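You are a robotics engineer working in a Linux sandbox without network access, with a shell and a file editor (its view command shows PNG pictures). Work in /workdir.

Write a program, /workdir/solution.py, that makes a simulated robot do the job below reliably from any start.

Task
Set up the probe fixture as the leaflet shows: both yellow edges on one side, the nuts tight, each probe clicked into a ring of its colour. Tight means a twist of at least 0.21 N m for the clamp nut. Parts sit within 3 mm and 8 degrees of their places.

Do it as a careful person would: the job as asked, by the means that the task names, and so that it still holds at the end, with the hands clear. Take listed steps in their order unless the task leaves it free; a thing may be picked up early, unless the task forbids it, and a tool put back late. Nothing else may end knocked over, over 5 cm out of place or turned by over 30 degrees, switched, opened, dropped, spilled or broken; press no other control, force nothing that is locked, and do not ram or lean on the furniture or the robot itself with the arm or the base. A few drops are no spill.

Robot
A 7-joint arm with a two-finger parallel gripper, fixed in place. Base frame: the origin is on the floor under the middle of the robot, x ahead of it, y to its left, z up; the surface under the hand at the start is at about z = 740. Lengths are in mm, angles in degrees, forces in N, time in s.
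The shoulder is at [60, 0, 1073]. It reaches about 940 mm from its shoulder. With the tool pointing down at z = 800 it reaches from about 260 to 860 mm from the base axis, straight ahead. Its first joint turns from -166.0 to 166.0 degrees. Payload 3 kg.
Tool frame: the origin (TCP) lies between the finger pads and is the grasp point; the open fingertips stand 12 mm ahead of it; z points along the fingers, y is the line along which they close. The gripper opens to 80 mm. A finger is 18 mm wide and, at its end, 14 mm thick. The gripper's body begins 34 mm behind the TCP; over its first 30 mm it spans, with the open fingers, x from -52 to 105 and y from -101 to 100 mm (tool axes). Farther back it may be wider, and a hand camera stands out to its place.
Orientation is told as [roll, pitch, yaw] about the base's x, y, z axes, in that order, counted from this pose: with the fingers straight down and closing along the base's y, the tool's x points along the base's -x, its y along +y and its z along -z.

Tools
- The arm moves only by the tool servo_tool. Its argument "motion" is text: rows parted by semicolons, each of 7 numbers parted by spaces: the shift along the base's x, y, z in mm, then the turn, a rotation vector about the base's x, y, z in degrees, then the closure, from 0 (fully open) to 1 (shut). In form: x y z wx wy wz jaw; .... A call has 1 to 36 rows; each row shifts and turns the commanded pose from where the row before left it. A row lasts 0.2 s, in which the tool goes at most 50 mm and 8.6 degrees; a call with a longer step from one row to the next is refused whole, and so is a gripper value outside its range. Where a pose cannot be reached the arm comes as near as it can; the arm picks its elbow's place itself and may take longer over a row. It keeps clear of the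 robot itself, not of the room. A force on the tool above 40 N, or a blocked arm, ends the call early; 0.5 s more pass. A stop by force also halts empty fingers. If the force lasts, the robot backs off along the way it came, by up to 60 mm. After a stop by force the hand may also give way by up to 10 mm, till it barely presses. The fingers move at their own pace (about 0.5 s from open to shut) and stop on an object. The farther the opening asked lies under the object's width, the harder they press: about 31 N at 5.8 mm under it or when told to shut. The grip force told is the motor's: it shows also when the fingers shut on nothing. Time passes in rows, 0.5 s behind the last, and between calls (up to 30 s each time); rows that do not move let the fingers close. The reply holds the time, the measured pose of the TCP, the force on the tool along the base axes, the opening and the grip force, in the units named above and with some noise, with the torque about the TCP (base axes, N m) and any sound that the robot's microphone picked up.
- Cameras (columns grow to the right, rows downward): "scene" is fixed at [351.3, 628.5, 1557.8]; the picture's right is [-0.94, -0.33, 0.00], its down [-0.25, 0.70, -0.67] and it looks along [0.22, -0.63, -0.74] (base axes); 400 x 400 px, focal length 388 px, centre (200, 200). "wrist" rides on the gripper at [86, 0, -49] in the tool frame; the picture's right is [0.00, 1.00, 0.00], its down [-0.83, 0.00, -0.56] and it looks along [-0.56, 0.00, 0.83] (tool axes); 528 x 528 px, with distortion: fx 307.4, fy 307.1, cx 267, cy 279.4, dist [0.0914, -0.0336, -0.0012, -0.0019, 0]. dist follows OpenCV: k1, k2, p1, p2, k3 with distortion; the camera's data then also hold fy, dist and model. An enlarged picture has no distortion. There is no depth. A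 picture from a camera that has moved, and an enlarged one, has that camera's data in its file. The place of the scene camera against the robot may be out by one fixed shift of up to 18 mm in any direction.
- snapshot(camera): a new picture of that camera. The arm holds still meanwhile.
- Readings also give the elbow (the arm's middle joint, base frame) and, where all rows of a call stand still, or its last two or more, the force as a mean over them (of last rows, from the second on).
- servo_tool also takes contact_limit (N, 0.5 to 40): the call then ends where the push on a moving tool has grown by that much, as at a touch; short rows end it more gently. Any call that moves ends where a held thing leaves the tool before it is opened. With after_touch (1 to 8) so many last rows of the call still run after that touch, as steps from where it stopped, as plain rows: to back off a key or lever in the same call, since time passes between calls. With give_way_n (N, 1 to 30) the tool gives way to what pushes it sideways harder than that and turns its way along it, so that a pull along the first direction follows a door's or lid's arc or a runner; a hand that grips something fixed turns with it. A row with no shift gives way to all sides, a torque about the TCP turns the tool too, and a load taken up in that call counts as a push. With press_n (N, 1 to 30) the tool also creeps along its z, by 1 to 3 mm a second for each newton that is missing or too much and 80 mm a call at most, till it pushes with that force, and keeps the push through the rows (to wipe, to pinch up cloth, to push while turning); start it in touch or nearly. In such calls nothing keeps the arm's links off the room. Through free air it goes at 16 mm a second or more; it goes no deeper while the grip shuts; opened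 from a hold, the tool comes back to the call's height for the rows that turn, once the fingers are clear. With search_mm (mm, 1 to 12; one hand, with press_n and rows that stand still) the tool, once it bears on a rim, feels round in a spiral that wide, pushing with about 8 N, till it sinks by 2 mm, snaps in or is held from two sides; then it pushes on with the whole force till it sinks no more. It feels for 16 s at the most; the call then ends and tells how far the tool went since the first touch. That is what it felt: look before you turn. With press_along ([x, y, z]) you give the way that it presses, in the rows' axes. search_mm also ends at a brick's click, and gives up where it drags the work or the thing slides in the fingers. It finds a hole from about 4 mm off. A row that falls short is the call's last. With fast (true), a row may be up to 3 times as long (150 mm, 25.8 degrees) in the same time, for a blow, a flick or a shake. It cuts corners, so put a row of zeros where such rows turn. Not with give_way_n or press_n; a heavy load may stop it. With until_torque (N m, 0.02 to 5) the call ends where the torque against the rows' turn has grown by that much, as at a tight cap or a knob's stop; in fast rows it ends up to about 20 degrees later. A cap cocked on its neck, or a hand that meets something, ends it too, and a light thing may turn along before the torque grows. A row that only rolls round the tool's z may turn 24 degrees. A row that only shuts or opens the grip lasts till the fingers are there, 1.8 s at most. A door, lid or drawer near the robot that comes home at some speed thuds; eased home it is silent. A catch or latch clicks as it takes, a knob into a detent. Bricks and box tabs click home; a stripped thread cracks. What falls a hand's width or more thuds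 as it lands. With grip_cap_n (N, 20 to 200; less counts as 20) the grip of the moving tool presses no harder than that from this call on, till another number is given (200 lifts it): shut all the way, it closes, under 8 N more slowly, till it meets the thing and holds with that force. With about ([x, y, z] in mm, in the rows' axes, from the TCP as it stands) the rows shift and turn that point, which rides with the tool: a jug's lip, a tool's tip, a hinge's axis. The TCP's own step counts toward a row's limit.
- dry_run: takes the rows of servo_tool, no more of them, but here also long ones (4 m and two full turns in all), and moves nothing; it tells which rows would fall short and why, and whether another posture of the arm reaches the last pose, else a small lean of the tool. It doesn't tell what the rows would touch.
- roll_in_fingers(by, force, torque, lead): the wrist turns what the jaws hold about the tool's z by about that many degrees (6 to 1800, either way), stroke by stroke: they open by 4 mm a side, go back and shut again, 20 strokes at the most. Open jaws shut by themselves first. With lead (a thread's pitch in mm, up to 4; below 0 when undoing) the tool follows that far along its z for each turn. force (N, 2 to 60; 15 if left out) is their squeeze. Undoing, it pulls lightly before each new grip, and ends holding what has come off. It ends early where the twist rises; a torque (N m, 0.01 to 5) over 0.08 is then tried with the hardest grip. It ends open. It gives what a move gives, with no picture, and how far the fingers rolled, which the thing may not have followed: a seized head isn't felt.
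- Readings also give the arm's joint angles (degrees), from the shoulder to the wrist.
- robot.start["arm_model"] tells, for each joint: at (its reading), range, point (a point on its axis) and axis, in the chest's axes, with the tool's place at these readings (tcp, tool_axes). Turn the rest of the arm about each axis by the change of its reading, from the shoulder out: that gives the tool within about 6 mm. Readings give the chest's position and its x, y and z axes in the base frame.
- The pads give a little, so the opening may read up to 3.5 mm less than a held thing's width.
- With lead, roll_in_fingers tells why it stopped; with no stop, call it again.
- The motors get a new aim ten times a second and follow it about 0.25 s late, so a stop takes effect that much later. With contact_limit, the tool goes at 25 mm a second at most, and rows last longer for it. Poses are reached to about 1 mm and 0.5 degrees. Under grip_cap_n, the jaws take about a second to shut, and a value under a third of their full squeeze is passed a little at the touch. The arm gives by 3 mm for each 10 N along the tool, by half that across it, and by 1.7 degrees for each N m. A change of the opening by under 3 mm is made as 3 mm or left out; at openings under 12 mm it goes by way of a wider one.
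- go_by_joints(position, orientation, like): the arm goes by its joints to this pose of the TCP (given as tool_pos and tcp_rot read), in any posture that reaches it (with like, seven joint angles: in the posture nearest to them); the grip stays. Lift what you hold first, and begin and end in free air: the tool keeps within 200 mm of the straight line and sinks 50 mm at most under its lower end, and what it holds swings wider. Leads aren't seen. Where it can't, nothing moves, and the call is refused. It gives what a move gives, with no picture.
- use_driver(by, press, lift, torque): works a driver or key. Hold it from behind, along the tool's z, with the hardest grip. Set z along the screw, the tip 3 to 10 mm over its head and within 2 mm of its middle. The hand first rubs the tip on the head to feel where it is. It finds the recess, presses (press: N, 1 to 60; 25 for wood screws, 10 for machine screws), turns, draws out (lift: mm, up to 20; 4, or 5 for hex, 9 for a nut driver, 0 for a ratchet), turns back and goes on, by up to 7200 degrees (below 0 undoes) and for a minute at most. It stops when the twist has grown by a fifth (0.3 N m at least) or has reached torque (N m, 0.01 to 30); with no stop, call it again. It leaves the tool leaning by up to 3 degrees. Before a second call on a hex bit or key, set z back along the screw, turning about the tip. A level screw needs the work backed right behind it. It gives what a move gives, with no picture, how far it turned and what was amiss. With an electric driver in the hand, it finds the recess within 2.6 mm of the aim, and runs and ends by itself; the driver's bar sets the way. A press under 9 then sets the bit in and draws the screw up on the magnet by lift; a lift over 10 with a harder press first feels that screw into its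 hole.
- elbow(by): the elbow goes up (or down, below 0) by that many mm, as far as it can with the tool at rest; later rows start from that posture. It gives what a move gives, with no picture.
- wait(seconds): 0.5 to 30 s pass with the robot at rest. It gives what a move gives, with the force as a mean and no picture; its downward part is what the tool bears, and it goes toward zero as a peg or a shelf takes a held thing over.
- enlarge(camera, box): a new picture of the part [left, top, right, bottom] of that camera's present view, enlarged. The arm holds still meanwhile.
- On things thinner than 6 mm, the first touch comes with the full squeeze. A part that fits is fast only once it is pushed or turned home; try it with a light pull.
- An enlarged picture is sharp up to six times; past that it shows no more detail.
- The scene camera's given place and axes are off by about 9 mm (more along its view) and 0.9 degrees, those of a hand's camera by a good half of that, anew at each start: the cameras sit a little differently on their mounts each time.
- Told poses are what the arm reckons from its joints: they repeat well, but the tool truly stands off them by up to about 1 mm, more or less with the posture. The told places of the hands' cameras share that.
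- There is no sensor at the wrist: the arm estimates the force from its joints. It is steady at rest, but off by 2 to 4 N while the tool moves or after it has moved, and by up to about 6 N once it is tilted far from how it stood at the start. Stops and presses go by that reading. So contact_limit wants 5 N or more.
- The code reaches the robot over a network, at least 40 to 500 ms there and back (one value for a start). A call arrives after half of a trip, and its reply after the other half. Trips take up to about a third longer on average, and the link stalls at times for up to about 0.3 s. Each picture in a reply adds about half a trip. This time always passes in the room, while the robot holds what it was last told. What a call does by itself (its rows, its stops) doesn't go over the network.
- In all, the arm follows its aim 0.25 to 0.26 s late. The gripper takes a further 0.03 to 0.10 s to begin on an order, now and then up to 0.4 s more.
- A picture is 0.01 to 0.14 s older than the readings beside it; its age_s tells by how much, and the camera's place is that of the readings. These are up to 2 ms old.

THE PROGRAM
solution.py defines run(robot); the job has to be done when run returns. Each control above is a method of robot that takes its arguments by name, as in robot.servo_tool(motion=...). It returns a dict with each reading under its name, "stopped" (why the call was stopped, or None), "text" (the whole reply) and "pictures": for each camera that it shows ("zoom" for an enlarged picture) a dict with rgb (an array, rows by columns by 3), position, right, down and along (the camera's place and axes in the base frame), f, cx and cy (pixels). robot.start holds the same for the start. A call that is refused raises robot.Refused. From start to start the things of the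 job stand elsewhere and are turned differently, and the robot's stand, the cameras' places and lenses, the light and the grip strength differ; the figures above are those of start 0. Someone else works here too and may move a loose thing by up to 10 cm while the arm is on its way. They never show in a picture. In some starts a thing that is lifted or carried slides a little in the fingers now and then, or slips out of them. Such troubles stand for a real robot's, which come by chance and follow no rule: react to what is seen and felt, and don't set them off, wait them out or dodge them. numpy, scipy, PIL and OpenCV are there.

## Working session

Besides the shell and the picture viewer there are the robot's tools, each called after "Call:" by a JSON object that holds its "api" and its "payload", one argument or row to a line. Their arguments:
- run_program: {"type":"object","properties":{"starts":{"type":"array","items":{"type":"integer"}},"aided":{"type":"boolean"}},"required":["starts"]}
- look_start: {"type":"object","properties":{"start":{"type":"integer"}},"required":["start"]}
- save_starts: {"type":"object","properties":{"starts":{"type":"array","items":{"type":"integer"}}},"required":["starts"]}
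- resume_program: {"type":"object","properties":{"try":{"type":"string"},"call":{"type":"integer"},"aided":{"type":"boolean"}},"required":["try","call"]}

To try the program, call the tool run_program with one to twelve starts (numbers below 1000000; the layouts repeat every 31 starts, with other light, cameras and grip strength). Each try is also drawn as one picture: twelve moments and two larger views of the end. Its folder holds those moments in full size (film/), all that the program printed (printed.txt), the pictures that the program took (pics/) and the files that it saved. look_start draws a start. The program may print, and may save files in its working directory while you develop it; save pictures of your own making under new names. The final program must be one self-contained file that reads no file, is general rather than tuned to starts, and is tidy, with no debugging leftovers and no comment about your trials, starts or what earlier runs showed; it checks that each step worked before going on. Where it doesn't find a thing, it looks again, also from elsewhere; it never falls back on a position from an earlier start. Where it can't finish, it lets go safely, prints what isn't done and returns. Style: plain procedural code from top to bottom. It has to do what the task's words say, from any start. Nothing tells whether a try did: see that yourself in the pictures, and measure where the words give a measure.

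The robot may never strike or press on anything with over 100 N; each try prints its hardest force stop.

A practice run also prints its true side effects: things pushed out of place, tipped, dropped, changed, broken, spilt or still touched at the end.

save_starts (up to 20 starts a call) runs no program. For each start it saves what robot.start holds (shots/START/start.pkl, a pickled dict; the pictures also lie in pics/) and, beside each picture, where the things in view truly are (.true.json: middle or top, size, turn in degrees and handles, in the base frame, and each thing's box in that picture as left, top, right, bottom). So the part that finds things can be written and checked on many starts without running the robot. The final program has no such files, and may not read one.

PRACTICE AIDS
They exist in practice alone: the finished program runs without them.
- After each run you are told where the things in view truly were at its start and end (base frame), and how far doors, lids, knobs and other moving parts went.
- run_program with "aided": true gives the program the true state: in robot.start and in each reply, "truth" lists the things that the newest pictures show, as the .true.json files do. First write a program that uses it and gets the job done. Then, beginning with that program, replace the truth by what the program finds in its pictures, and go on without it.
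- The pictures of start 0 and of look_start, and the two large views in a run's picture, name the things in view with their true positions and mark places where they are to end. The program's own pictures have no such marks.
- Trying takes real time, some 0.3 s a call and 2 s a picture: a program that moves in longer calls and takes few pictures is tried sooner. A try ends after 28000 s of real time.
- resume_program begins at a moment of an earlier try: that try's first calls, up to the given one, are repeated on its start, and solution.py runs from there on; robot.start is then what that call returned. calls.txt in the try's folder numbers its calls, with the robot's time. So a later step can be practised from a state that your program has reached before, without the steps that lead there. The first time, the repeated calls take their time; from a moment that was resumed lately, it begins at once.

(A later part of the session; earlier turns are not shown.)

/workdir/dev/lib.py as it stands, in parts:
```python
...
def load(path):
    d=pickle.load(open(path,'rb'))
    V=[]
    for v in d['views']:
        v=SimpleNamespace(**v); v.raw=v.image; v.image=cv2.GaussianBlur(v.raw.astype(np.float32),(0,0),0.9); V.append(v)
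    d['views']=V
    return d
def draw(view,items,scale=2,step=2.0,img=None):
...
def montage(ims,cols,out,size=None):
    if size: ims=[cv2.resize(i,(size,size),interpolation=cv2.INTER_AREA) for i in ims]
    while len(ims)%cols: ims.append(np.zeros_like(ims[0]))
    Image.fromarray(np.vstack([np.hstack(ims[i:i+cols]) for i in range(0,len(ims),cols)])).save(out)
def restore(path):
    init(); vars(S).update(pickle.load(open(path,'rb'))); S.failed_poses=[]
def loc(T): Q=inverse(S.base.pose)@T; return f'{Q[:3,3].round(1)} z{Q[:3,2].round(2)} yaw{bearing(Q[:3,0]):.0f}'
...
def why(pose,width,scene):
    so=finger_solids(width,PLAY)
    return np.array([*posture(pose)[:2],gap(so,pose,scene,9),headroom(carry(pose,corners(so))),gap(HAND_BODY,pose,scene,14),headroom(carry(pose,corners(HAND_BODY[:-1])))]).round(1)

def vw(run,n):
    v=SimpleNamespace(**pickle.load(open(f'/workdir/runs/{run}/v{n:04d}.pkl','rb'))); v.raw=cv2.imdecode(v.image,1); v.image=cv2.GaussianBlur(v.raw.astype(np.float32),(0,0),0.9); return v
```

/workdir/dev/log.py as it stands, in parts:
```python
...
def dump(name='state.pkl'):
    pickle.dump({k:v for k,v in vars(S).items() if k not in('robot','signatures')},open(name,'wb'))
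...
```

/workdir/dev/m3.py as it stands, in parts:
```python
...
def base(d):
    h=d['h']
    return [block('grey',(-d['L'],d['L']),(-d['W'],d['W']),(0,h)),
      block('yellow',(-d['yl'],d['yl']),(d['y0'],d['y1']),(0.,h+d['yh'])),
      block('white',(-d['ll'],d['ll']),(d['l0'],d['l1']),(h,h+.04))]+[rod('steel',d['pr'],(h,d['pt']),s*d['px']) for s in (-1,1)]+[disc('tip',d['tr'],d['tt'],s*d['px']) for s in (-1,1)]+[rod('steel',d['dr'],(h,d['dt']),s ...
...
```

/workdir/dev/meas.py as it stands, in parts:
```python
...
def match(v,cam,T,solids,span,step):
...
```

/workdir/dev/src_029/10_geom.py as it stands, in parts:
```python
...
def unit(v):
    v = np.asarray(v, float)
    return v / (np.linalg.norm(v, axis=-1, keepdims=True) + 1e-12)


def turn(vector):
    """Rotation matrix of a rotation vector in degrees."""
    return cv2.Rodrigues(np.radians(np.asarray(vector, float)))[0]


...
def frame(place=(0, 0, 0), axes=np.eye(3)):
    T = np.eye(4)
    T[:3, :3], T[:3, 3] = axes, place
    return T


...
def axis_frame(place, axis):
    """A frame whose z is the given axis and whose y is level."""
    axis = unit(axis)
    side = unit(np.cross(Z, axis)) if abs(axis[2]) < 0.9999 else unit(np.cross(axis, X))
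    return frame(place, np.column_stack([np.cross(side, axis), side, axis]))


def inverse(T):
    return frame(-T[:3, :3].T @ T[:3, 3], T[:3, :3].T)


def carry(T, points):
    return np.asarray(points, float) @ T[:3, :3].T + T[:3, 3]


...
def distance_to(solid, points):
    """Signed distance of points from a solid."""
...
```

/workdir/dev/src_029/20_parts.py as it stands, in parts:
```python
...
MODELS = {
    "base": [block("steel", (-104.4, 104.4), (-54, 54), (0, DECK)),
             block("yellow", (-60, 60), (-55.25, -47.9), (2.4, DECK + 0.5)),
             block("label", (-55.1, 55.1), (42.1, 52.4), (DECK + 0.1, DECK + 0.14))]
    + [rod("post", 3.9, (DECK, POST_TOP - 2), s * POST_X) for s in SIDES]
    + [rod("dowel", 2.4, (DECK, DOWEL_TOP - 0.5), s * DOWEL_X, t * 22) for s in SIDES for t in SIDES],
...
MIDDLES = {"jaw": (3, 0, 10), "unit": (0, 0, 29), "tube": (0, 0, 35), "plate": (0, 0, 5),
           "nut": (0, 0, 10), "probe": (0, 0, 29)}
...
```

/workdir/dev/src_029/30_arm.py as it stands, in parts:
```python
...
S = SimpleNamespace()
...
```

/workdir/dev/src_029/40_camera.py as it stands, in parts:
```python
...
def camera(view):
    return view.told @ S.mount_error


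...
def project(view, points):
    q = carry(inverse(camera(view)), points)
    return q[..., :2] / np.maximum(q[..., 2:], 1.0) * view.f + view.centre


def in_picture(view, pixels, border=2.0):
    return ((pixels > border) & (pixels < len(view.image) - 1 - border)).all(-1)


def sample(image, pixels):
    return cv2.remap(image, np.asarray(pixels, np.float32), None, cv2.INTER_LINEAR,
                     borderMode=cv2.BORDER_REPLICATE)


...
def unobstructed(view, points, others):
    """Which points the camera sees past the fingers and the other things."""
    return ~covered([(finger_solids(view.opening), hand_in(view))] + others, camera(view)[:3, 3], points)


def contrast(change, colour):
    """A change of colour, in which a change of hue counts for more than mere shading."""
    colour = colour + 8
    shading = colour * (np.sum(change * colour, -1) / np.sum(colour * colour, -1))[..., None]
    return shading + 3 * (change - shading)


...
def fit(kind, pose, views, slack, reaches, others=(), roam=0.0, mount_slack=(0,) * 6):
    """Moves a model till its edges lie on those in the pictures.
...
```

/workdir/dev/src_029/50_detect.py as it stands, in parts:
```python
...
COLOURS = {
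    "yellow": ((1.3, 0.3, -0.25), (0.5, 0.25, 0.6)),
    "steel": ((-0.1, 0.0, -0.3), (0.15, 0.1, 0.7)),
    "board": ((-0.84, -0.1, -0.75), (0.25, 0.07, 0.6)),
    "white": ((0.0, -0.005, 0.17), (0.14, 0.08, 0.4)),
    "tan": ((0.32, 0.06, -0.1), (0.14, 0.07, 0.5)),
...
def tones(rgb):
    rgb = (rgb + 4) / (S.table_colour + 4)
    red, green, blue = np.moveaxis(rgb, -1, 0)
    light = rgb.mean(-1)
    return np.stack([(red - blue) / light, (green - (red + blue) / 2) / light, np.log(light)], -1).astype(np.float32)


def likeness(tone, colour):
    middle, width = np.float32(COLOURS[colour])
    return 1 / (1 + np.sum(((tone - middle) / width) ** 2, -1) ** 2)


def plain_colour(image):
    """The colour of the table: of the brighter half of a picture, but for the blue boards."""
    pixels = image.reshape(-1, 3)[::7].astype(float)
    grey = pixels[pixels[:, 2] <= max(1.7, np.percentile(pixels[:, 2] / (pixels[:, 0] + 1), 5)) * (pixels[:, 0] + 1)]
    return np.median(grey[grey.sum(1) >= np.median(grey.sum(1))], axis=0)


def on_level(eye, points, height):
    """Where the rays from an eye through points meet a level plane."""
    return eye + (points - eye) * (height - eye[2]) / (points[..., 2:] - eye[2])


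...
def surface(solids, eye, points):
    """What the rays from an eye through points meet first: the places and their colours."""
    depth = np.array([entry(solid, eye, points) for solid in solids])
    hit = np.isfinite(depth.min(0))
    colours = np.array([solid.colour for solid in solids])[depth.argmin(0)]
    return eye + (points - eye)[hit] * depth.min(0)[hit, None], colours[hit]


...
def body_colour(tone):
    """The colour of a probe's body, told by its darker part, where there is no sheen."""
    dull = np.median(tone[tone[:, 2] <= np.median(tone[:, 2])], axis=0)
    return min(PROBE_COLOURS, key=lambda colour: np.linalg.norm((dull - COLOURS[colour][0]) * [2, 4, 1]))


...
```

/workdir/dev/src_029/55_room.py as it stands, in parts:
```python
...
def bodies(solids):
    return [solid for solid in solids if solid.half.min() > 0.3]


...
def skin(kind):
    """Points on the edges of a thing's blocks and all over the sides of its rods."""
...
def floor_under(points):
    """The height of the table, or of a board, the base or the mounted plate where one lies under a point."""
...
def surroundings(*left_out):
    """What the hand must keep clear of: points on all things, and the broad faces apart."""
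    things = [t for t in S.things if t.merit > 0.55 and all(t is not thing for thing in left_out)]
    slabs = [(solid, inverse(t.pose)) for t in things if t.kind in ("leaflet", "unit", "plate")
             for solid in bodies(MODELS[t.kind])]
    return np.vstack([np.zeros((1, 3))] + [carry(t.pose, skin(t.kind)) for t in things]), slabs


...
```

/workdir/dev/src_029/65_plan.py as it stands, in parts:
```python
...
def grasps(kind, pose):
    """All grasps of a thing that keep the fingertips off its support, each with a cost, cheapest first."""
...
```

View /tmp/m.png

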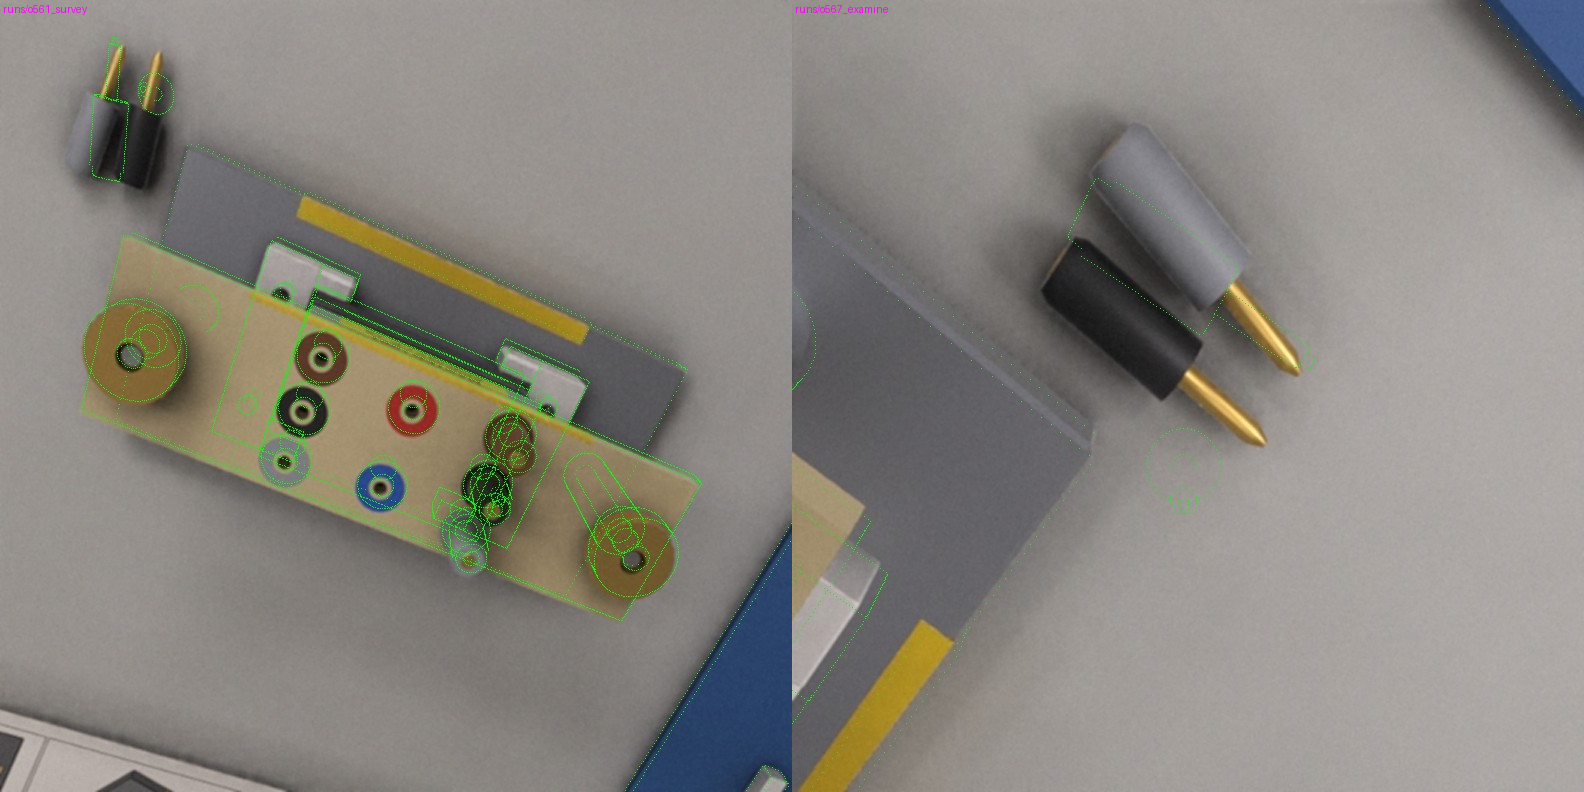

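```bash
cd /workdir && grep -E "examine|TROUBLE|== done|pick " runs/031_start1/log.txt | awk -F'[][]' '$2>=633 && $2<=2070' | cut -c1-120 | awk '!/False 0.[34]/' | head -70; cat > dev/t43.py <<'E'
exec(open('/workdir/dev/lib.py').read())
run='031_start24'; restore(f'runs/{run}/s0595.pkl')
t=[t for t in S.things if t.kind=='probe' and t.loose and t.colour=='grey'][0]; print(loc(t.pose))
sc=surroundings(t)
for c,at,src,w in grasps('probe',t.pose):
    if w==45: print(round(c,2),loc(at),why(at,w,sc))
E
python dev/t43.py | head -40
```

```text
[633] == done unit
[639] examine tube None False 0.88 [-257.8  223.7    8.3] z[ 1.   -0.01  0.01] yaw179.0
[648] examine tube None False 0.8 [255.8 -90.   18.8] z[ 1.   -0.   -0.02] yaw84.9
[657] examine tube None False 0.72 [290.7 -89.6  15.4] z[ 1.   -0.01  0.01] yaw92.6
[666] examine tube None False 0.67 [-33.9  36.1  22.5] z[-0.01 -1.    0.01] yaw90.3
[675] examine tube None False 0.66 [-419.7   72.6    8.7] z[-0.   -0.01  1.  ] yaw90.7
[684] examine tube None False 0.65 [-509.6 -137.9   11.6] z[ 0.57  0.81 -0.12] yaw53.7
[693] examine tube None False 0.82 [-506.5 -139.6    8.1] z[ 0.61  0.79 -0.01] yaw54.7
[702] examine tube None False 0.62 [-103.6   43.6   23.9] z[ 1.   -0.01 -0.03] yaw-0.9
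[711] examine tube None False 0.78 [-35.4 -39.1  24.2] z[ 1.   -0.01 -0.02] yaw-1.9
[720] examine tube None False 0.51 [-94.4 -55.8  21.1] z[0.   1.   0.05] yaw-91.2
[870] examine tube None False 0.55 [  22.9 -377.7    9.1] z[ 1.   -0.01 -0.01] yaw-2.5
[909] examine tube None False 0.71 [36.1 60.5  6.7] z[ 0.99 -0.13  0.02] yaw173.3
[933] examine tube None False 0.52 [152.7 228.6   0.4] z[-0.1  -0.03  0.99] yaw90.9
[1075] TROUBLE in locate no tube is to be seen hand [322.4  51.7 282.8] z[ 0.06  0.09 -0.99] yaw57.5 [-11.5, 34.1, -28.4
[1094] examine tube None True 0.64 [-421.7   70.1    7.8] z[0.01 0.   1.  ] yaw80.2
[1094] pick tube cost 1.21 w 18 spare 9 hand [-421.3   70.3   75. ] z[-0.01 -0.   -1.  ] yaw-104.1 ->  [-86.   -0.   81.
[1097]  fit pick tube 0.98 d [-0.11 -0.58 -0.01] w [-0.2 -0.1  0. ]
[1117] == done tube
[1129] examine tube None False 0.64 [-512.  -131.1   10.4] z[ 0.6   0.8  -0.04] yaw49.0
[1147] examine tube None False 0.6 [-106.3   47.    23.6] z[ 1.    0.01 -0.05] yaw-6.2
[1157] examine tube None False 0.59 [-106.4  -41.7   22. ] z[ 1.   -0.04  0.05] yaw178.2
[1190] examine tube None False 0.51 [-58.3 -38.5  23.1] z[1.   0.01 0.06] yaw-179.5
[1217] examine tube None False 0.55 [74.1 57.4 21.5] z[-0.   -1.    0.04] yaw90.3
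[1381] examine tube None True 0.52 [-40.2 -37.1  18.4] z[ 1.   -0.    0.01] yaw98.6
[1381] TROUBLE in fetch the hand cannot get at the tube hand [-16.4 -41.4 222.3] z[-0.07 -0.03 -1.  ] yaw22.5 [45.4, 7.7
[1467] examine tube None False 0.62 [32.8 49.4 27. ] z[ 1.    0.02 -0.05] yaw2.7
[1622] TROUBLE in locate no tube is to be seen hand [466.1  66.  253.5] z[ 0.03  0.31 -0.95] yaw-96.4 [-19.1, 59.7, -48.
[1681] examine tube None False 0.54 [-76.   61.    8.7] z[ 0.99  0.11 -0.03] yaw7.5
[1687] examine tube None False 0.52 [-60.3 -41.9  21.2] z[ 1.   -0.03  0.09] yaw178.8
[1720] examine tube None False 0.59 [-104.    51.3   21. ] z[1.   0.01 0.03] yaw-176.1
[1726] examine tube None False 0.54 [-77.1 -14.   26.2] z[ 0.01  0.99 -0.1 ] yaw89.2
[1732] examine tube None False 0.5 [-103.1  -41.7   22.7] z[0.99 0.1  0.  ] yaw163.8
[1759] examine tube None False 0.55 [  24.  -375.1    9.1] z[ 1.   -0.01 -0.01] yaw-1.1
[1798] examine tube None False 0.74 [38.8 62.1  6.6] z[ 0.99 -0.13  0.03] yaw172.9
[1816] examine tube None False 0.51 [93.1 61.5 23.1] z[-0.01 -1.   -0.01] yaw-93.5
[1928] TROUBLE in locate no tube is to be seen hand [467.3  64.9 253.9] z[ 0.03  0.31 -0.95] yaw-96.2 [-19.2, 59.8, -48.
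[1965] examine tube None False 0.55 [-103.9   44.4   24.6] z[ 1.    0.01 -0.04] yaw-0.1
[2044] examine tube None True 0.63 [31.  47.8 15.4] z[1.   0.   0.02] yaw93.8
[2044] pick tube cost 9.07 w 70 spare 0.4 hand [65.6 48.7 30.7] z[ 0.02 -0.26 -0.97] yaw-90.3 ->  [  80.  -134.2   23.4]
[2047]  fit pick tube 0.67 d [-5.63  0.28 -0.02] w [-0.  -0.   1.5]
[2050] TROUBLE in pick the fingers did not keep the tube hand [57.  44.1 30.7] z[ 0.03 -0.26 -0.96] yaw-88.7 [10.7, 48.3
[ -0.6 -63.4   6.2] z[1.   0.05 0.  ] yaw-161
3.22 [ 22.2 -67.1  13.7] z[ 0.  0. -1.] yaw93 [  0.1 173.    0.8   1.6  -9.  -28.3]
3.22 [ 22.2 -67.1  13.7] z[ 0.  0. -1.] yaw-87 [  0.    8.    0.8   1.6 -10.    6.6]
3.22 [ 22.2 -67.1  13.7] z[ 0.  0. -1.] yaw93 [  0.1 173.    0.8   1.6  -9.  -28.3]
3.22 [ 22.2 -67.1  13.7] z[ 0.  0. -1.] yaw-87 [  0.    8.    0.8   1.6 -10.    6.6]
3.29 [ 22.1 -66.7  14.8] z[ 0.01 -0.13 -0.99] yaw-87 [ 0.   5.   0.4  1.6 -9.2  0.1]
3.29 [ 22.1 -66.7  14.8] z[ 0.01 -0.13 -0.99] yaw93 [  0.1 176.    0.4   1.6 -10.3 -20. ]
3.29 [ 22.1 -66.7  14.8] z[ 0.01 -0.13 -0.99] yaw-87 [ 0.   5.   0.4  1.6 -9.2  0.1]
3.29 [ 22.1 -66.7  14.8] z[ 0.01 -0.13 -0.99] yaw93 [  0.1 176.    0.4   1.6 -10.3 -20. ]
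3.4 [ 22.1 -66.3  15.6] z[ 0.02 -0.26 -0.97] yaw-87 [  0.    5.   -0.    1.6 -20.4  -8.1]
3.4 [ 22.1 -66.3  15.6] z[ 0.02 -0.26 -0.97] yaw-87 [  0.    5.   -0.    1.6 -20.4  -8.1]
3.4 [ 22.1 -66.3  15.6] z[ 0.02 -0.26 -0.97] yaw93 [  0.2 176.   -0.    1.6 -20.4 -18.6]
3.4 [ 22.1 -66.3  15.6] z[ 0.02 -0.26 -0.97] yaw93 [  0.2 176.   -0.    1.6 -20.4 -18.6]
3.55 [ 22.1 -65.9  16.2] z[ 0.02 -0.38 -0.92] yaw-87 [  0.    5.   -0.4   1.6 -30.4 -17.7]
3.55 [ 22.1 -65.9  16.2] z[ 0.02 -0.38 -0.92] yaw93 [  0.2 176.   -0.4   1.6 -30.4 -24.6]
3.55 [ 22.1 -65.9  16.2] z[ 0.02 -0.38 -0.92] yaw93 [  0.2 176.   -0.4   1.6 -30.4 -24.6]
3.55 [ 22.1 -65.9  16.2] z[ 0.02 -0.38 -0.92] yaw-87 [  0.    5.   -0.4   1.6 -30.4 -17.7]
3.73 [ 21.8 -60.5  16.6] z[ 0.03 -0.5  -0.87] yaw-87 [  0.    5.   -4.9   1.6 -32.9 -28.6]
3.73 [ 21.8 -60.5  16.6] z[ 0.03 -0.5  -0.87] yaw93 [  0.2 176.   -4.9   1.6 -32.9  -4.4]
3.73 [ 21.8 -60.5  16.6] z[ 0.03 -0.5  -0.87] yaw-87 [  0.    5.   -4.9   1.6 -32.9 -28.6]
3.73 [ 21.8 -60.5  16.6] z[ 0.03 -0.5  -0.87] yaw93 [  0.2 176.   -4.9   1.6 -32.9  -4.4]
3.74 [ 22.1 -65.5  16.6] z[ 0.03 -0.5  -0.87] yaw-87 [  0.    5.   -0.8   1.6 -32.9 -28.6]
3.74 [ 22.1 -65.5  16.6] z[ 0.03 -0.5  -0.87] yaw93 [  0.2 176.   -0.8   1.6 -32.9  -4.4]
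3.74 [ 22.1 -65.5  16.6] z[ 0.03 -0.5  -0.87] yaw93 [  0.2 176.   -0.8   1.6 -32.9  -4.4]
3.74 [ 22.1 -65.5  16.6] z[ 0.03 -0.5  -0.87] yaw-87 [  0.    5.   -0.8   1.6 -32.9 -28.6]
3.96 [ 21.8 -60.2  16.7] z[ 0.03 -0.61 -0.79] yaw-87 [  0.    5.   -5.2   1.6 -32.9 -26.6]
3.96 [ 21.8 -60.2  16.7] z[ 0.03 -0.61 -0.79] yaw-87 [  0.    5.   -5.2   1.6 -32.9 -26.6]
3.96 [ 21.8 -60.2  16.7] z[ 0.03 -0.61 -0.79] yaw93 [  0.2 182.   -5.2   1.6 -32.9 -19.4]
3.96 [ 21.8 -60.2  16.7] z[ 0.03 -0.61 -0.79] yaw93 [  0.2 182.   -5.2   1.6 -32.9 -19.4]
4.22 [ 21.8 -59.9  17.1] z[ 0.04 -0.71 -0.71] yaw-87 [  0.    5.   -7.6   0.9 -33.   -2.6]
4.22 [ 21.8 -59.9  17.1] z[ 0.04 -0.71 -0.71] yaw93 [  0.2 182.   -7.6   0.9 -33.  -33.7]
4.22 [ 21.8 -59.9  17.1] z[ 0.04 -0.71 -0.71] yaw93 [  0.2 182.   -7.6   0.9 -33.  -33.7]
4.22 [ 21.8 -59.9  17.1] z[ 0.04 -0.71 -0.71] yaw-87 [  0.    5.   -7.6   0.9 -33.   -2.6]
4.22 [ 22.  -64.4  17.8] z[-0.04  0.71 -0.71] yaw93 [   inf -106.    -4.4    1.6   14.    12.1]
4.22 [ 22.  -64.4  17.8] z[-0.04  0.71 -0.71] yaw93 [   inf -106.    -4.4    1.6   14.    12.1]
4.22 [ 22.  -64.4  17.8] z[-0.04  0.71 -0.71] yaw-87 [   inf -106.    -4.4    1.6   14.   -21.8]
4.22 [ 22.  -64.4  17.8] z[-0.04  0.71 -0.71] yaw-87 [   inf -106.    -4.4    1.6   14.   -21.8]
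4.24 [ 22.1 -65.2  16.7] z[ 0.03 -0.61 -0.79] yaw-87 [  0.    5.   -1.3   1.6 -33.  -26.6]
4.24 [ 22.1 -65.2  16.7] z[ 0.03 -0.61 -0.79] yaw93 [  0.2 182.   -1.3   1.6 -33.  -19.4]
4.24 [ 22.1 -65.2  16.7] z[ 0.03 -0.61 -0.79] yaw93 [  0.2 182.   -1.3   1.6 -33.  -19.4]
```

```bash
cd /workdir && cat > dev/exset.py <<'E'
exec(open('/workdir/dev/lib.py').read())
import re
def records(pattern):
    for d in sorted(glob.glob(pattern)):
        run=os.path.basename(d); ns=sorted(int(f[-8:-4]) for f in glob.glob(f'{d}/v[0-9]*.pkl')); ss=sorted(int(f[-8:-4]) for f in glob.glob(f'{d}/s[0-9]*.pkl'))
        lights=[]
        for l in open(d+'/log.txt'):
            m=re.match(r'\[(\d+)\] survey \[(.*?)\]',l)
            if m: lights.append((int(m[1]),np.array(m[2].split(),float)))
            m=re.match(r'\[(\d+)\] examine (\w+) (\w+) (True|False) ([\d.]+) \[(.*?)\] z\[(.*?)\] yaw(.*)',l)
            if m:
                n=int(m[1]); p=np.array(m[6].split(),float); z=unit(np.array(m[7].split(),float)); h=turn(Z*float(m[8]))@X
                if abs(z[2])>.2: x=unit(h-Z*(h@z)/z[2]); T=frame(p,np.column_stack([x,np.cross(z,x),z]))
                else: T=axis_frame(p,z)
                yield SimpleNamespace(run=run,n=n,kind=m[2],colour=m[3],ok=m[4]=='True',merit=float(m[5]),local=T,views=[k for k in ns if k<=n][-2:],state=max([s for s in ss if s<=n] or ss[:1]),lights=list(lights))
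def face_tones(kind,pose,views,others):
    solids = MODELS[kind]; spots = np.random.default_rng(0).uniform(-0.6, 0.6, (40, 3))
    spots = np.vstack([solid.middle + spots * solid.half for solid in solids]); out=[]
    for k,view in enumerate(views):
        places, names = surface(solids, carry(inverse(pose), camera(view)[:3, 3]), spots)
        pixels = project(view, carry(pose, places)); seen = in_picture(view, pixels) & unobstructed(view, carry(pose, places), list(others))
        out.append((sample(view.image, pixels[None])[0][seen],names[seen]))
    return out
if __name__=='__main__':
    data=[]; cache={}
    for r in [*records('runs/02[67]_start*'),*records('runs/031_start*')]:
        if not r.ok and r.merit<.55: continue
        restore(f'runs/{r.run}/s{r.state:04d}.pkl'); V=[vw(r.run,k) for k in r.views]
        if r.run=='027_start10': continue
        pose=S.base.pose@r.local; others=[(MODELS[t.kind],t.pose) for t in S.things if not t.loose]
        pose,r.score=fit(r.kind,pose,V,[4,4,4,8,8,8],[2.5,2,1.5,1,.7],others,roam=8); r.local=inverse(S.base.pose)@pose
        place=carry(pose,MIDDLES[r.kind]); r.faces=face_tones(r.kind,pose,V,others)
        n=min(r.lights,key=lambda l:np.linalg.norm(carry(S.base.pose,l[1])-place))[0]
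        if (r.run,n) not in cache: cache[r.run,n]=plain_colour(vw(r.run,n).image)
        r.near=cache[r.run,n]; r.ring=[]
        for v in V:
            px=np.stack(np.meshgrid(*[np.arange(8,528,16)]*2),-1).reshape(-1,2)
            rays=carry(camera(v),np.column_stack([(px-v.centre)/v.f,np.ones(len(px))])); g=on_level(camera(v)[:3,3],rays,S.table)
            r.ring.append((v.image[px[:,1],px[:,0]],floor_under(g)-S.table,np.linalg.norm((g-place)[:,:2],axis=1)))
        sk=carry(pose,skin(r.kind)); r.depth=np.min([distance_to(s,carry(inverse(T),sk)) for so,T in others for s in bodies(so)]+[sk[:,2]-S.table],0)
        r.lights=None; data.append(r)
    pickle.dump(data,open('/tmp/exset.pkl','wb')); print(len(data))
E
time python dev/exset.py
```

```text
652
real	1m31.942s
user	1m29.385s
sys	0m1.199s
```

```bash
cd /workdir && cat > dev/t44.py <<'E'
exec(open('/workdir/dev/lib.py').read())
D=pickle.load(open('/tmp/exset.pkl','rb'))
from collections import defaultdict
def shares(r,ref):
    S.table_colour=ref; tone=tones(np.vstack([f[0] for f in r.faces])); names=np.concatenate([f[1] for f in r.faces])
    sh={c:likeness(tone[names==c],c).mean() for c in COLOURS if np.sum(names==c)>4}; med={c:np.median(tone[names==c],0) for c in sh}
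    if np.sum(names=='body')>4:
        b=body_colour(tone[names=='body']); sh['body']=likeness(tone[names=='body'],b).mean(); t=tone[names=='body']; med['body '+b]=np.median(t[t[:,2]<=np.median(t[:,2])],0)
    return sh,med
if __name__=='__main__':
  st=defaultdict(list)
  for r in D:
    sh,med=shares(r,r.near); m=np.exp(np.mean(np.log(np.add(list(sh.values()),.02)))) if sh else 0
    if r.ok:
        for c in med: st[r.kind,c].append([*med[c],sh[c.split()[0]]])
    if r.ok and r.score*m**.5<.6 or not r.ok and r.score>.55: print(r.run,r.n,r.kind,r.colour,r.ok,'edge',round(r.score,2),'col',round(m,2),{k:round(float(v),2) for k,v in sh.items()},r.local[:3,3].round(),'in',round((r.depth<-2.5).mean(),2))
  for k,v in sorted(st.items()):
    v=np.array(v); print(k,len(v),*[np.percentile(v[:,i],[1,10,50,90,99]) for i in range(4)])
E
python dev/t44.py
```

```text
026_start12 89 tube None False edge 0.7 col 0.55 {'grey': 0.53} [-340.  -92.    4.] in 0.32
026_start22 130 tube None True edge 0.93 col 0.39 {'hole': 0.94, 'grey': 0.13} [-296.   80.    8.] in 0.0
026_start22 157 tube None True edge 0.97 col 0.36 {'hole': 0.87, 'grey': 0.12} [-270.   28.    9.] in 0.0
026_start23 137 tube None True edge 0.97 col 0.36 {'hole': 0.82, 'grey': 0.14} [-407.   -1.    8.] in 0.0
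026_start5 134 tube None True edge 0.82 col 0.43 {'hole': 0.82, 'grey': 0.2} [-400.   78.    8.] in 0.0
027_start12 210 tube None True edge 0.65 col 0.84 {'grey': 0.82} [-86.  -0.  14.] in 0.0
027_start17 115 tube None True edge 0.9 col 0.41 {'hole': 0.91, 'grey': 0.16} [-291.   43.    8.] in 0.0
031_start1 100 unit None False edge 0.71 col 0.23 {'yellow': 0.01, 'brass': 0.59, 'grey': 0.76} [-182.   -4.    7.] in 0.0
031_start1 109 unit None False edge 0.82 col 0.37 {'yellow': 0.06, 'brass': 0.67, 'grey': 0.91} [-181.   -5.    8.] in 0.0
031_start1 242 unit None False edge 0.79 col 0.25 {'yellow': 0.01, 'brass': 0.67, 'grey': 0.82} [-180.   -5.    8.] in 0.0
031_start1 251 unit None False edge 0.78 col 0.36 {'yellow': 0.06, 'brass': 0.64, 'grey': 0.89} [-181.   -6.    9.] in 0.0
031_start1 363 unit None False edge 0.75 col 0.25 {'yellow': 0.01, 'brass': 0.6, 'grey': 0.9} [-182.   -5.    8.] in 0.0
031_start1 489 unit None False edge 0.72 col 0.25 {'yellow': 0.01, 'brass': 0.6, 'grey': 0.84} [-182.   -5.    8.] in 0.0
031_start1 498 unit None False edge 0.79 col 0.37 {'yellow': 0.06, 'brass': 0.64, 'grey': 0.9} [-181.   -6.    8.] in 0.0
031_start1 605 unit None False edge 0.76 col 0.26 {'yellow': 0.01, 'brass': 0.64, 'grey': 0.87} [-181.   -4.    8.] in 0.0
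031_start1 639 tube None False edge 0.7 col 0.39 {'hole': 0.28, 'grey': 0.48} [-258.  226.    3.] in 0.51
031_start1 675 tube None False edge 0.75 col 0.5 {'hole': 0.87, 'grey': 0.26} [-422.   70.   10.] in 0.0
031_start1 693 tube None False edge 0.68 col 0.5 {'hole': 0.28, 'grey': 0.82} [-508. -140.    5.] in 0.16
031_start1 1147 tube None False edge 0.65 col 0.67 {'hole': 0.48, 'grey': 0.89} [-105.   47.   18.] in 0.2
031_start1 1381 tube None True edge 0.7 col 0.55 {'hole': 0.32, 'grey': 0.85} [-41. -37.  18.] in 0.2
031_start1 1467 tube None False edge 0.78 col 0.88 {'grey': 0.86} [33. 51.  8.] in 0.17
031_start1 1798 tube None False edge 0.78 col 0.92 {'grey': 0.9} [33. 51.  9.] in 0.15
031_start1 2044 tube None True edge 0.36 col 0.64 {'hole': 0.49, 'grey': 0.78} [31. 48. 13.] in 0.27
031_start1 2072 tube None True edge 0.58 col 0.6 {'hole': 0.35, 'grey': 0.94} [105. -15.   2.] in 0.53
031_start1 2109 tube None False edge 0.57 col 0.51 {'hole': 0.27, 'grey': 0.87} [-21. -34.  16.] in 0.29
031_start1 2798 tube None True edge 0.34 col 0.43 {'hole': 0.2, 'grey': 0.81} [-517. -151.    9.] in 0.0
031_start1 2822 plate None True edge 0.58 col 0.64 {'tan': 0.95, 'hole': 0.63, 'grey': 0.7, 'black': 0.49, 'brown': 0.65, 'blue': 0.43, 'red': 0.59} [-323.  124.   23.] in 0.0
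031_start1 3017 probe grey True edge 0.64 col 0.85 {'brass': 0.7, 'body': 0.99} [  54. -121.   30.] in 0.0
031_start1 3038 probe grey True edge 0.63 col 0.74 {'brass': 0.52, 'body': 0.99} [  55. -121.   28.] in 0.0
031_start1 3090 probe grey True edge 0.61 col 0.79 {'brass': 0.63, 'body': 0.93} [  50. -146.   27.] in 0.0
031_start1 3189 probe black False edge 0.69 col 0.74 {'brass': 0.64, 'body': 0.8} [236.  22.   8.] in 0.15
031_start1 3198 probe black True edge 0.68 col 0.72 {'brass': 0.58, 'body': 0.86} [402. 191.  18.] in 0.0
031_start1 3300 probe black True edge 0.68 col 0.76 {'brass': 0.65, 'body': 0.84} [ -23. -150.   12.] in 0.0
031_start1 3386 probe brown True edge 0.64 col 0.56 {'brass': 0.33, 'body': 0.86} [375.  -6.  14.] in 0.0
031_start1 3457 probe grey True edge 0.33 col 0.5 {'brass': 0.26, 'body': 0.87} [  68. -121.   35.] in 0.0
031_start1 3477 probe grey True edge 0.29 col 0.48 {'brass': 0.27, 'body': 0.79} [  66. -123.   40.] in 0.0
031_start1 3498 probe grey True edge 0.19 col 0.2 {'brass': 0.03, 'body': 0.79} [  68. -139.   14.] in 0.0
031_start1 3516 probe grey True edge 0.12 col 0.22 {'brass': 0.03, 'body': 0.88} [  70. -136.   10.] in 0.0
031_start1 3619 probe grey True edge 0.23 col 0.21 {'brass': 0.03, 'body': 0.81} [  63. -124.   21.] in 0.0
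031_start1 3640 probe grey True edge 0.17 col 0.2 {'brass': 0.03, 'body': 0.78} [  66. -139.   17.] in 0.0
031_start1 3660 probe grey True edge 0.16 col 0.2 {'brass': 0.03, 'body': 0.75} [  67. -139.   17.] in 0.0
031_start124 190 tube None False edge 0.85 col 0.51 {'grey': 0.49} [-370.  -84.    5.] in 0.26
031_start24 138 tube None True edge 0.96 col 0.37 {'hole': 0.87, 'grey': 0.13} [-301.   35.    9.] in 0.0
031_start27 129 tube None True edge 0.94 col 0.38 {'hole': 0.88, 'grey': 0.14} [-321.   77.    9.] in 0.0
031_start30 138 tube None False edge 0.68 col 0.9 {'grey': 0.88} [-83.  49.   0.] in 0.36
('jaw', 'hole') 59 [-0.04 -0.02  0.    0.04  0.04] [-0.01 -0.01 -0.    0.01  0.01] [-1.19 -1.11 -1.02 -0.9  -0.81] [0.69 0.72 0.79 0.85 0.86]
('jaw', 'white') 59 [-0.03 -0.01 -0.    0.    0.01] [-0.01 -0.01 -0.01 -0.   -0.  ] [0.02 0.05 0.13 0.23 0.29] [0.73 0.81 0.88 0.92 0.96]
('nut', 'brass') 75 [0.67 0.68 0.73 0.74 0.75] [0.12 0.12 0.13 0.13 0.14] [-0.76 -0.65 -0.49 -0.16 -0.05] [0.73 0.84 0.93 0.98 0.99]
('nut', 'hole') 75 [-0.13  0.03  0.45  0.73  0.99] [-0.02  0.05  0.08  0.11  0.16] [-2.13 -1.96 -1.57 -1.   -0.65] [0.4  0.5  0.72 0.84 0.89]
('plate', 'black') 28 [0.02 0.04 0.08 0.18 0.2 ] [-0.01 -0.    0.01  0.02  0.02] [-1.45 -1.38 -1.24 -1.11 -0.97] [0.47 0.49 0.62 0.69 0.71]
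('plate', 'blue') 28 [-1.12 -1.11 -1.02 -0.91 -0.75] [-0.22 -0.22 -0.21 -0.19 -0.17] [-0.68 -0.63 -0.51 -0.45 -0.38] [0.45 0.55 0.65 0.69 0.7 ]
('plate', 'brown') 28 [0.55 0.61 0.68 0.73 0.75] [-0.11 -0.11 -0.09 -0.08 -0.07] [-0.98 -0.93 -0.81 -0.73 -0.68] [0.66 0.71 0.75 0.79 0.81]
('plate', 'grey') 28 [-0.07 -0.06 -0.05 -0.02 -0.01] [-0.02 -0.01 -0.01 -0.01 -0.  ] [-0.35 -0.3  -0.18 -0.13 -0.09] [0.74 0.86 0.88 0.9  0.91]
('plate', 'hole') 28 [0.14 0.19 0.26 0.34 0.36] [0.01 0.02 0.04 0.06 0.06] [-1.8  -1.55 -1.36 -1.16 -1.12] [0.67 0.78 0.84 0.89 0.94]
('plate', 'red') 28 [1.1  1.19 1.26 1.34 1.34] [-0.62 -0.6  -0.56 -0.5  -0.48] [-0.78 -0.72 -0.62 -0.54 -0.49] [0.6  0.67 0.73 0.77 0.77]
('plate', 'tan') 28 [0.28 0.29 0.31 0.32 0.33] [0.05 0.06 0.06 0.07 0.07] [-0.22 -0.18 -0.07 -0.01  0.04] [0.95 0.95 0.97 0.99 0.99]
('probe', 'body black') 71 [-0.07 -0.06 -0.05 -0.03 -0.02] [-0.03 -0.03 -0.02 -0.02 -0.01] [-1.63 -1.52 -1.37 -1.2  -1.14] [0.67 0.72 0.83 0.96 0.98]
('probe', 'body blue') 39 [-1.15 -1.14 -1.1  -1.05 -1.01] [-0.22 -0.22 -0.22 -0.21 -0.2 ] [-0.82 -0.79 -0.67 -0.53 -0.46] [0.56 0.61 0.74 0.95 0.99]
('probe', 'body brown') 83 [0.57 0.6  0.66 0.7  0.74] [-0.13 -0.13 -0.12 -0.12 -0.11] [-1.19 -1.09 -0.95 -0.83 -0.78] [0.67 0.72 0.85 0.95 0.98]
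('probe', 'body grey') 112 [-0.11 -0.09 -0.07 -0.03 -0.  ] [-0.03 -0.02 -0.02 -0.01 -0.  ] [-0.58 -0.5  -0.31 -0.19 -0.02] [0.76 0.87 0.94 0.99 1.  ]
('probe', 'body red') 28 [1.15 1.18 1.24 1.31 1.34] [-0.64 -0.62 -0.59 -0.57 -0.55] [-0.97 -0.88 -0.75 -0.66 -0.6 ] [0.64 0.67 0.73 0.91 0.96]
('probe', 'brass') 333 [0.   0.54 0.67 0.74 0.77] [0.   0.11 0.12 0.13 0.13] [-0.76 -0.68 -0.52 -0.28 -0.16] [0.03 0.62 0.77 0.93 0.97]
('tube', 'grey') 59 [-0.51 -0.47 -0.14 -0.04 -0.04] [-0.09 -0.08 -0.03  0.    0.  ] [-0.96 -0.75 -0.57 -0.34 -0.14] [0.13 0.15 0.52 0.95 0.98]
('tube', 'hole') 58 [-0.82 -0.35 -0.15 -0.08 -0.05] [-0.08 -0.06 -0.03  0.    0.01] [-2.07 -1.94 -1.66 -1.14 -0.24] [0.27 0.79 0.93 0.98 0.99]
('unit', 'brass') 26 [0.51 0.52 0.55 0.58 0.62] [0.08 0.08 0.09 0.1  0.11] [-0.52 -0.47 -0.37 -0.26 -0.2 ] [0.59 0.6  0.64 0.66 0.68]
('unit', 'grey') 26 [-0.12 -0.11 -0.1  -0.1  -0.09] [-0.02 -0.02 -0.02 -0.02 -0.02] [-0.59 -0.53 -0.4  -0.33 -0.3 ] [0.81 0.9  0.98 0.99 1.  ]
('unit', 'yellow') 26 [0.92 0.97 1.   1.03 1.04] [0.26 0.27 0.29 0.31 0.31] [-0.95 -0.88 -0.47 -0.33 -0.25] [0.24 0.3  0.67 0.75 0.78]
```

```bash
cd /workdir && cat > dev/t45.py <<'E'
exec(open('/workdir/dev/lib.py').read())
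D=pickle.load(open('/tmp/exset.pkl','rb')); ims=[]
for r in D:
    if r.run=='031_start1' and r.n in(675,693,684):
        restore(f'runs/{r.run}/s{r.state:04d}.pkl'); V=[vw(r.run,k) for k in r.views]; print(r.n,r.local[:3,3],r.local[:3,2],[v.f for v in V])
        ims+=[draw(v,[(r.kind,S.base.pose@r.local)],1.2,1) for v in V]
montage(ims[0::2]+ims[1::2],3,'/tmp/m.png')
E
python dev/t45.py
```

```text
675 [-422.23   69.92   10.4 ] [ 0.01 -0.    1.  ] [945.2, 924.2]
684 [-509.33 -138.35   12.79] [ 0.58  0.8  -0.13] [934.5, 944.8]
693 [-508.31 -139.87    5.15] [ 0.61  0.79 -0.  ] [924.2, 934.5]
```

View /tmp/m.png

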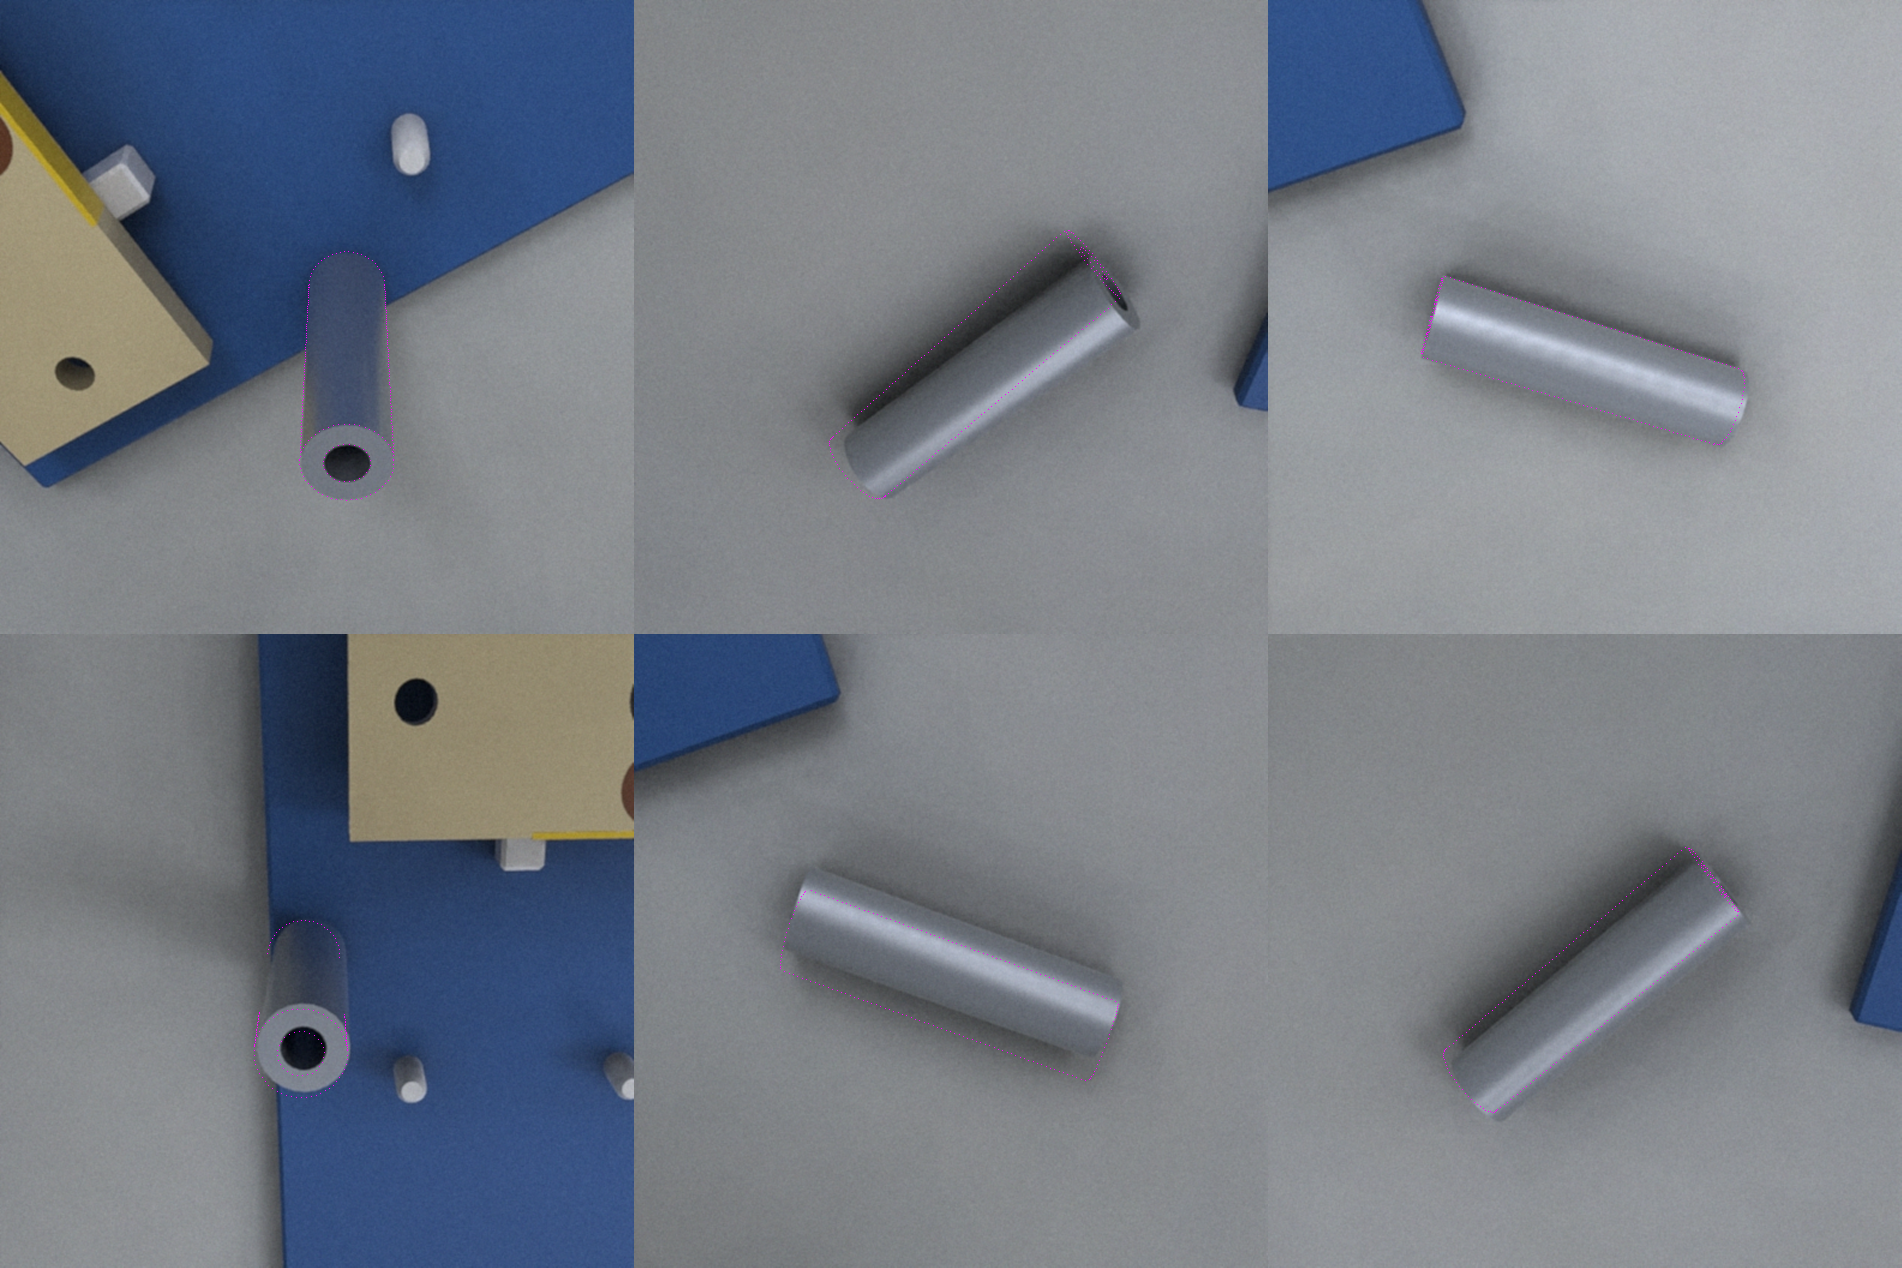

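```bash
cd /workdir && cat > dev/t46.py <<'E'
exec(open('/workdir/dev/lib.py').read())
restore('runs/031_start1/s0633.pkl')
ax=turn(Z*(-127))@X
mid=np.array([514,411,S.table+9]); 
for n in (681,684,690,693):
    v=vw('031_start1',n)
    for ax in (S.base.pose[:3,:3]@unit([.61,.79,0]),):
        a,b=project(v,np.array([mid-ax*10,mid+ax*10])); al=unit(b-a); ac=al[::-1]*[1,-1]; c=(a+b)/2
        off=np.arange(-60,61,1.); line=c+off[:,None]*ac
        p=np.mean([sample(v.image,(line+k*al)[None])[0] for k in (-2,0,2)],0)
        d1=p[5:-3]-p[3:-5]; d4=(p[8:]-p[:-8])/4
        print(n,'scale',round(np.linalg.norm(b-a)/20,2))
        print(' '.join(f'{x:.0f}' for x in np.linalg.norm(contrast(d1,p[4:-4]),axis=1)))
        print(' '.join(f'{x:.0f}' for x in np.linalg.norm(contrast(d1-d4,p[4:-4]),axis=1)))
E
python dev/t46.py
```

```text
681 scale 3.58
3 3 1 2 3 3 1 1 3 3 3 3 3 3 2 1 4 6 6 6 5 4 7 12 15 19 23 25 25 20 15 11 9 5 5 6 5 1 7 13 18 20 22 23 23 21 20 16 13 11 8 6 5 4 2 2 3 4 4 4 4 3 2 1 3 6 7 6 5 5 4 3 2 2 2 6 7 5 4 5 8 10 10 12 13 13 19 27 21 9 1 2 3 6 8 6 5 6 6 5 4 4 5 8 9 9 8 7 7 9 9 8 7
3 3 1 2 3 2 1 2 2 1 1 1 0 2 2 1 2 3 2 2 4 4 2 1 1 2 4 6 6 3 2 2 4 4 1 4 5 3 2 2 4 3 3 3 2 2 2 0 2 2 2 3 1 2 2 2 0 2 1 2 2 1 2 4 2 3 4 2 2 2 1 1 1 3 2 3 4 1 3 3 2 3 1 2 3 4 5 13 10 2 6 4 2 2 3 1 1 1 2 0 3 3 2 2 3 2 1 2 2 2 2 1 1
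684 scale 3.91
1 1 2 3 6 9 9 6 3 5 7 6 3 14 22 15 4 2 4 5 3 3 3 4 7 9 9 10 13 16 20 25 27 28 28 24 19 15 11 4 4 8 7 5 6 8 9 11 15 19 20 21 21 20 18 16 14 12 10 7 5 5 4 4 3 3 3 4 3 2 2 1 1 2 4 4 4 4 5 4 3 4 4 5 10 19 22 13 1 5 5 3 3 2 3 4 5 5 5 4 3 6 8 7 6 5 3 2 4 6 7 7 5
2 3 2 2 3 5 4 2 3 3 7 9 3 9 16 8 6 8 4 3 1 2 3 2 2 1 2 2 2 1 1 3 4 4 5 4 2 3 3 2 5 7 3 2 2 2 2 2 1 3 3 3 2 3 2 1 1 1 1 1 3 2 1 0 2 2 1 3 2 2 3 3 2 1 3 2 2 2 2 2 1 3 5 6 1 10 14 6 5 10 6 1 3 2 1 1 1 2 1 1 2 1 3 3 2 2 3 3 3 3 3 2 3
690 scale 3.73
7 6 5 8 11 10 9 11 15 15 13 11 10 4 9 26 39 35 19 8 4 1 1 2 3 5 4 4 5 6 7 7 8 10 13 18 22 25 27 28 27 23 19 13 5 6 11 11 12 13 14 13 13 13 14 15 16 16 16 16 14 11 9 7 5 4 3 2 2 4 3 1 1 1 1 2 3 3 3 4 4 4 4 6 8 10 10 6 3 3 2 4 7 7 5 6 7 7 6 5 3 4 6 5 4 2 2 3 4 4 4 4 4
2 2 3 1 2 2 2 1 3 3 2 4 9 10 3 12 23 18 2 9 10 6 3 2 1 2 1 1 1 1 0 2 3 3 3 2 2 4 4 4 5 5 4 3 2 6 6 3 2 2 1 1 1 1 1 1 1 1 2 3 2 1 2 1 2 1 2 1 0 2 2 1 2 2 1 1 1 1 1 1 2 3 2 2 3 4 5 1 3 3 1 1 2 2 0 1 2 2 1 2 2 1 2 2 1 2 2 1 1 2 1 2 3
693 scale 3.8
1 3 3 2 2 2 1 2 2 2 3 2 1 1 3 6 7 5 4 6 6 6 8 11 14 17 20 24 26 24 17 8 2 7 10 9 6 5 3 1 3 6 13 17 18 16 15 15 13 11 8 7 6 5 3 2 3 2 2 2 3 4 3 2 1 2 3 4 5 6 7 5 2 2 2 4 5 4 4 7 11 13 11 9 9 15 25 25 14 3 4 5 3 2 3 5 6 8 9 8 7 6 6 6 5 3 3 4 5 5 6 5 4
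1 3 3 2 2 1 1 2 1 1 2 2 2 2 1 4 4 2 3 5 4 3 2 2 2 2 1 4 8 8 5 1 5 8 7 5 2 2 3 5 6 4 3 6 5 3 1 1 2 1 1 1 1 2 1 3 3 2 1 2 2 2 2 2 2 2 2 1 2 2 4 3 3 5 2 1 2 2 4 1 3 5 1 6 8 2 13 14 5 6 9 6 1 3 2 2 1 2 3 2 1 2 2 1 1 2 2 2 1 2 3 1 1
```

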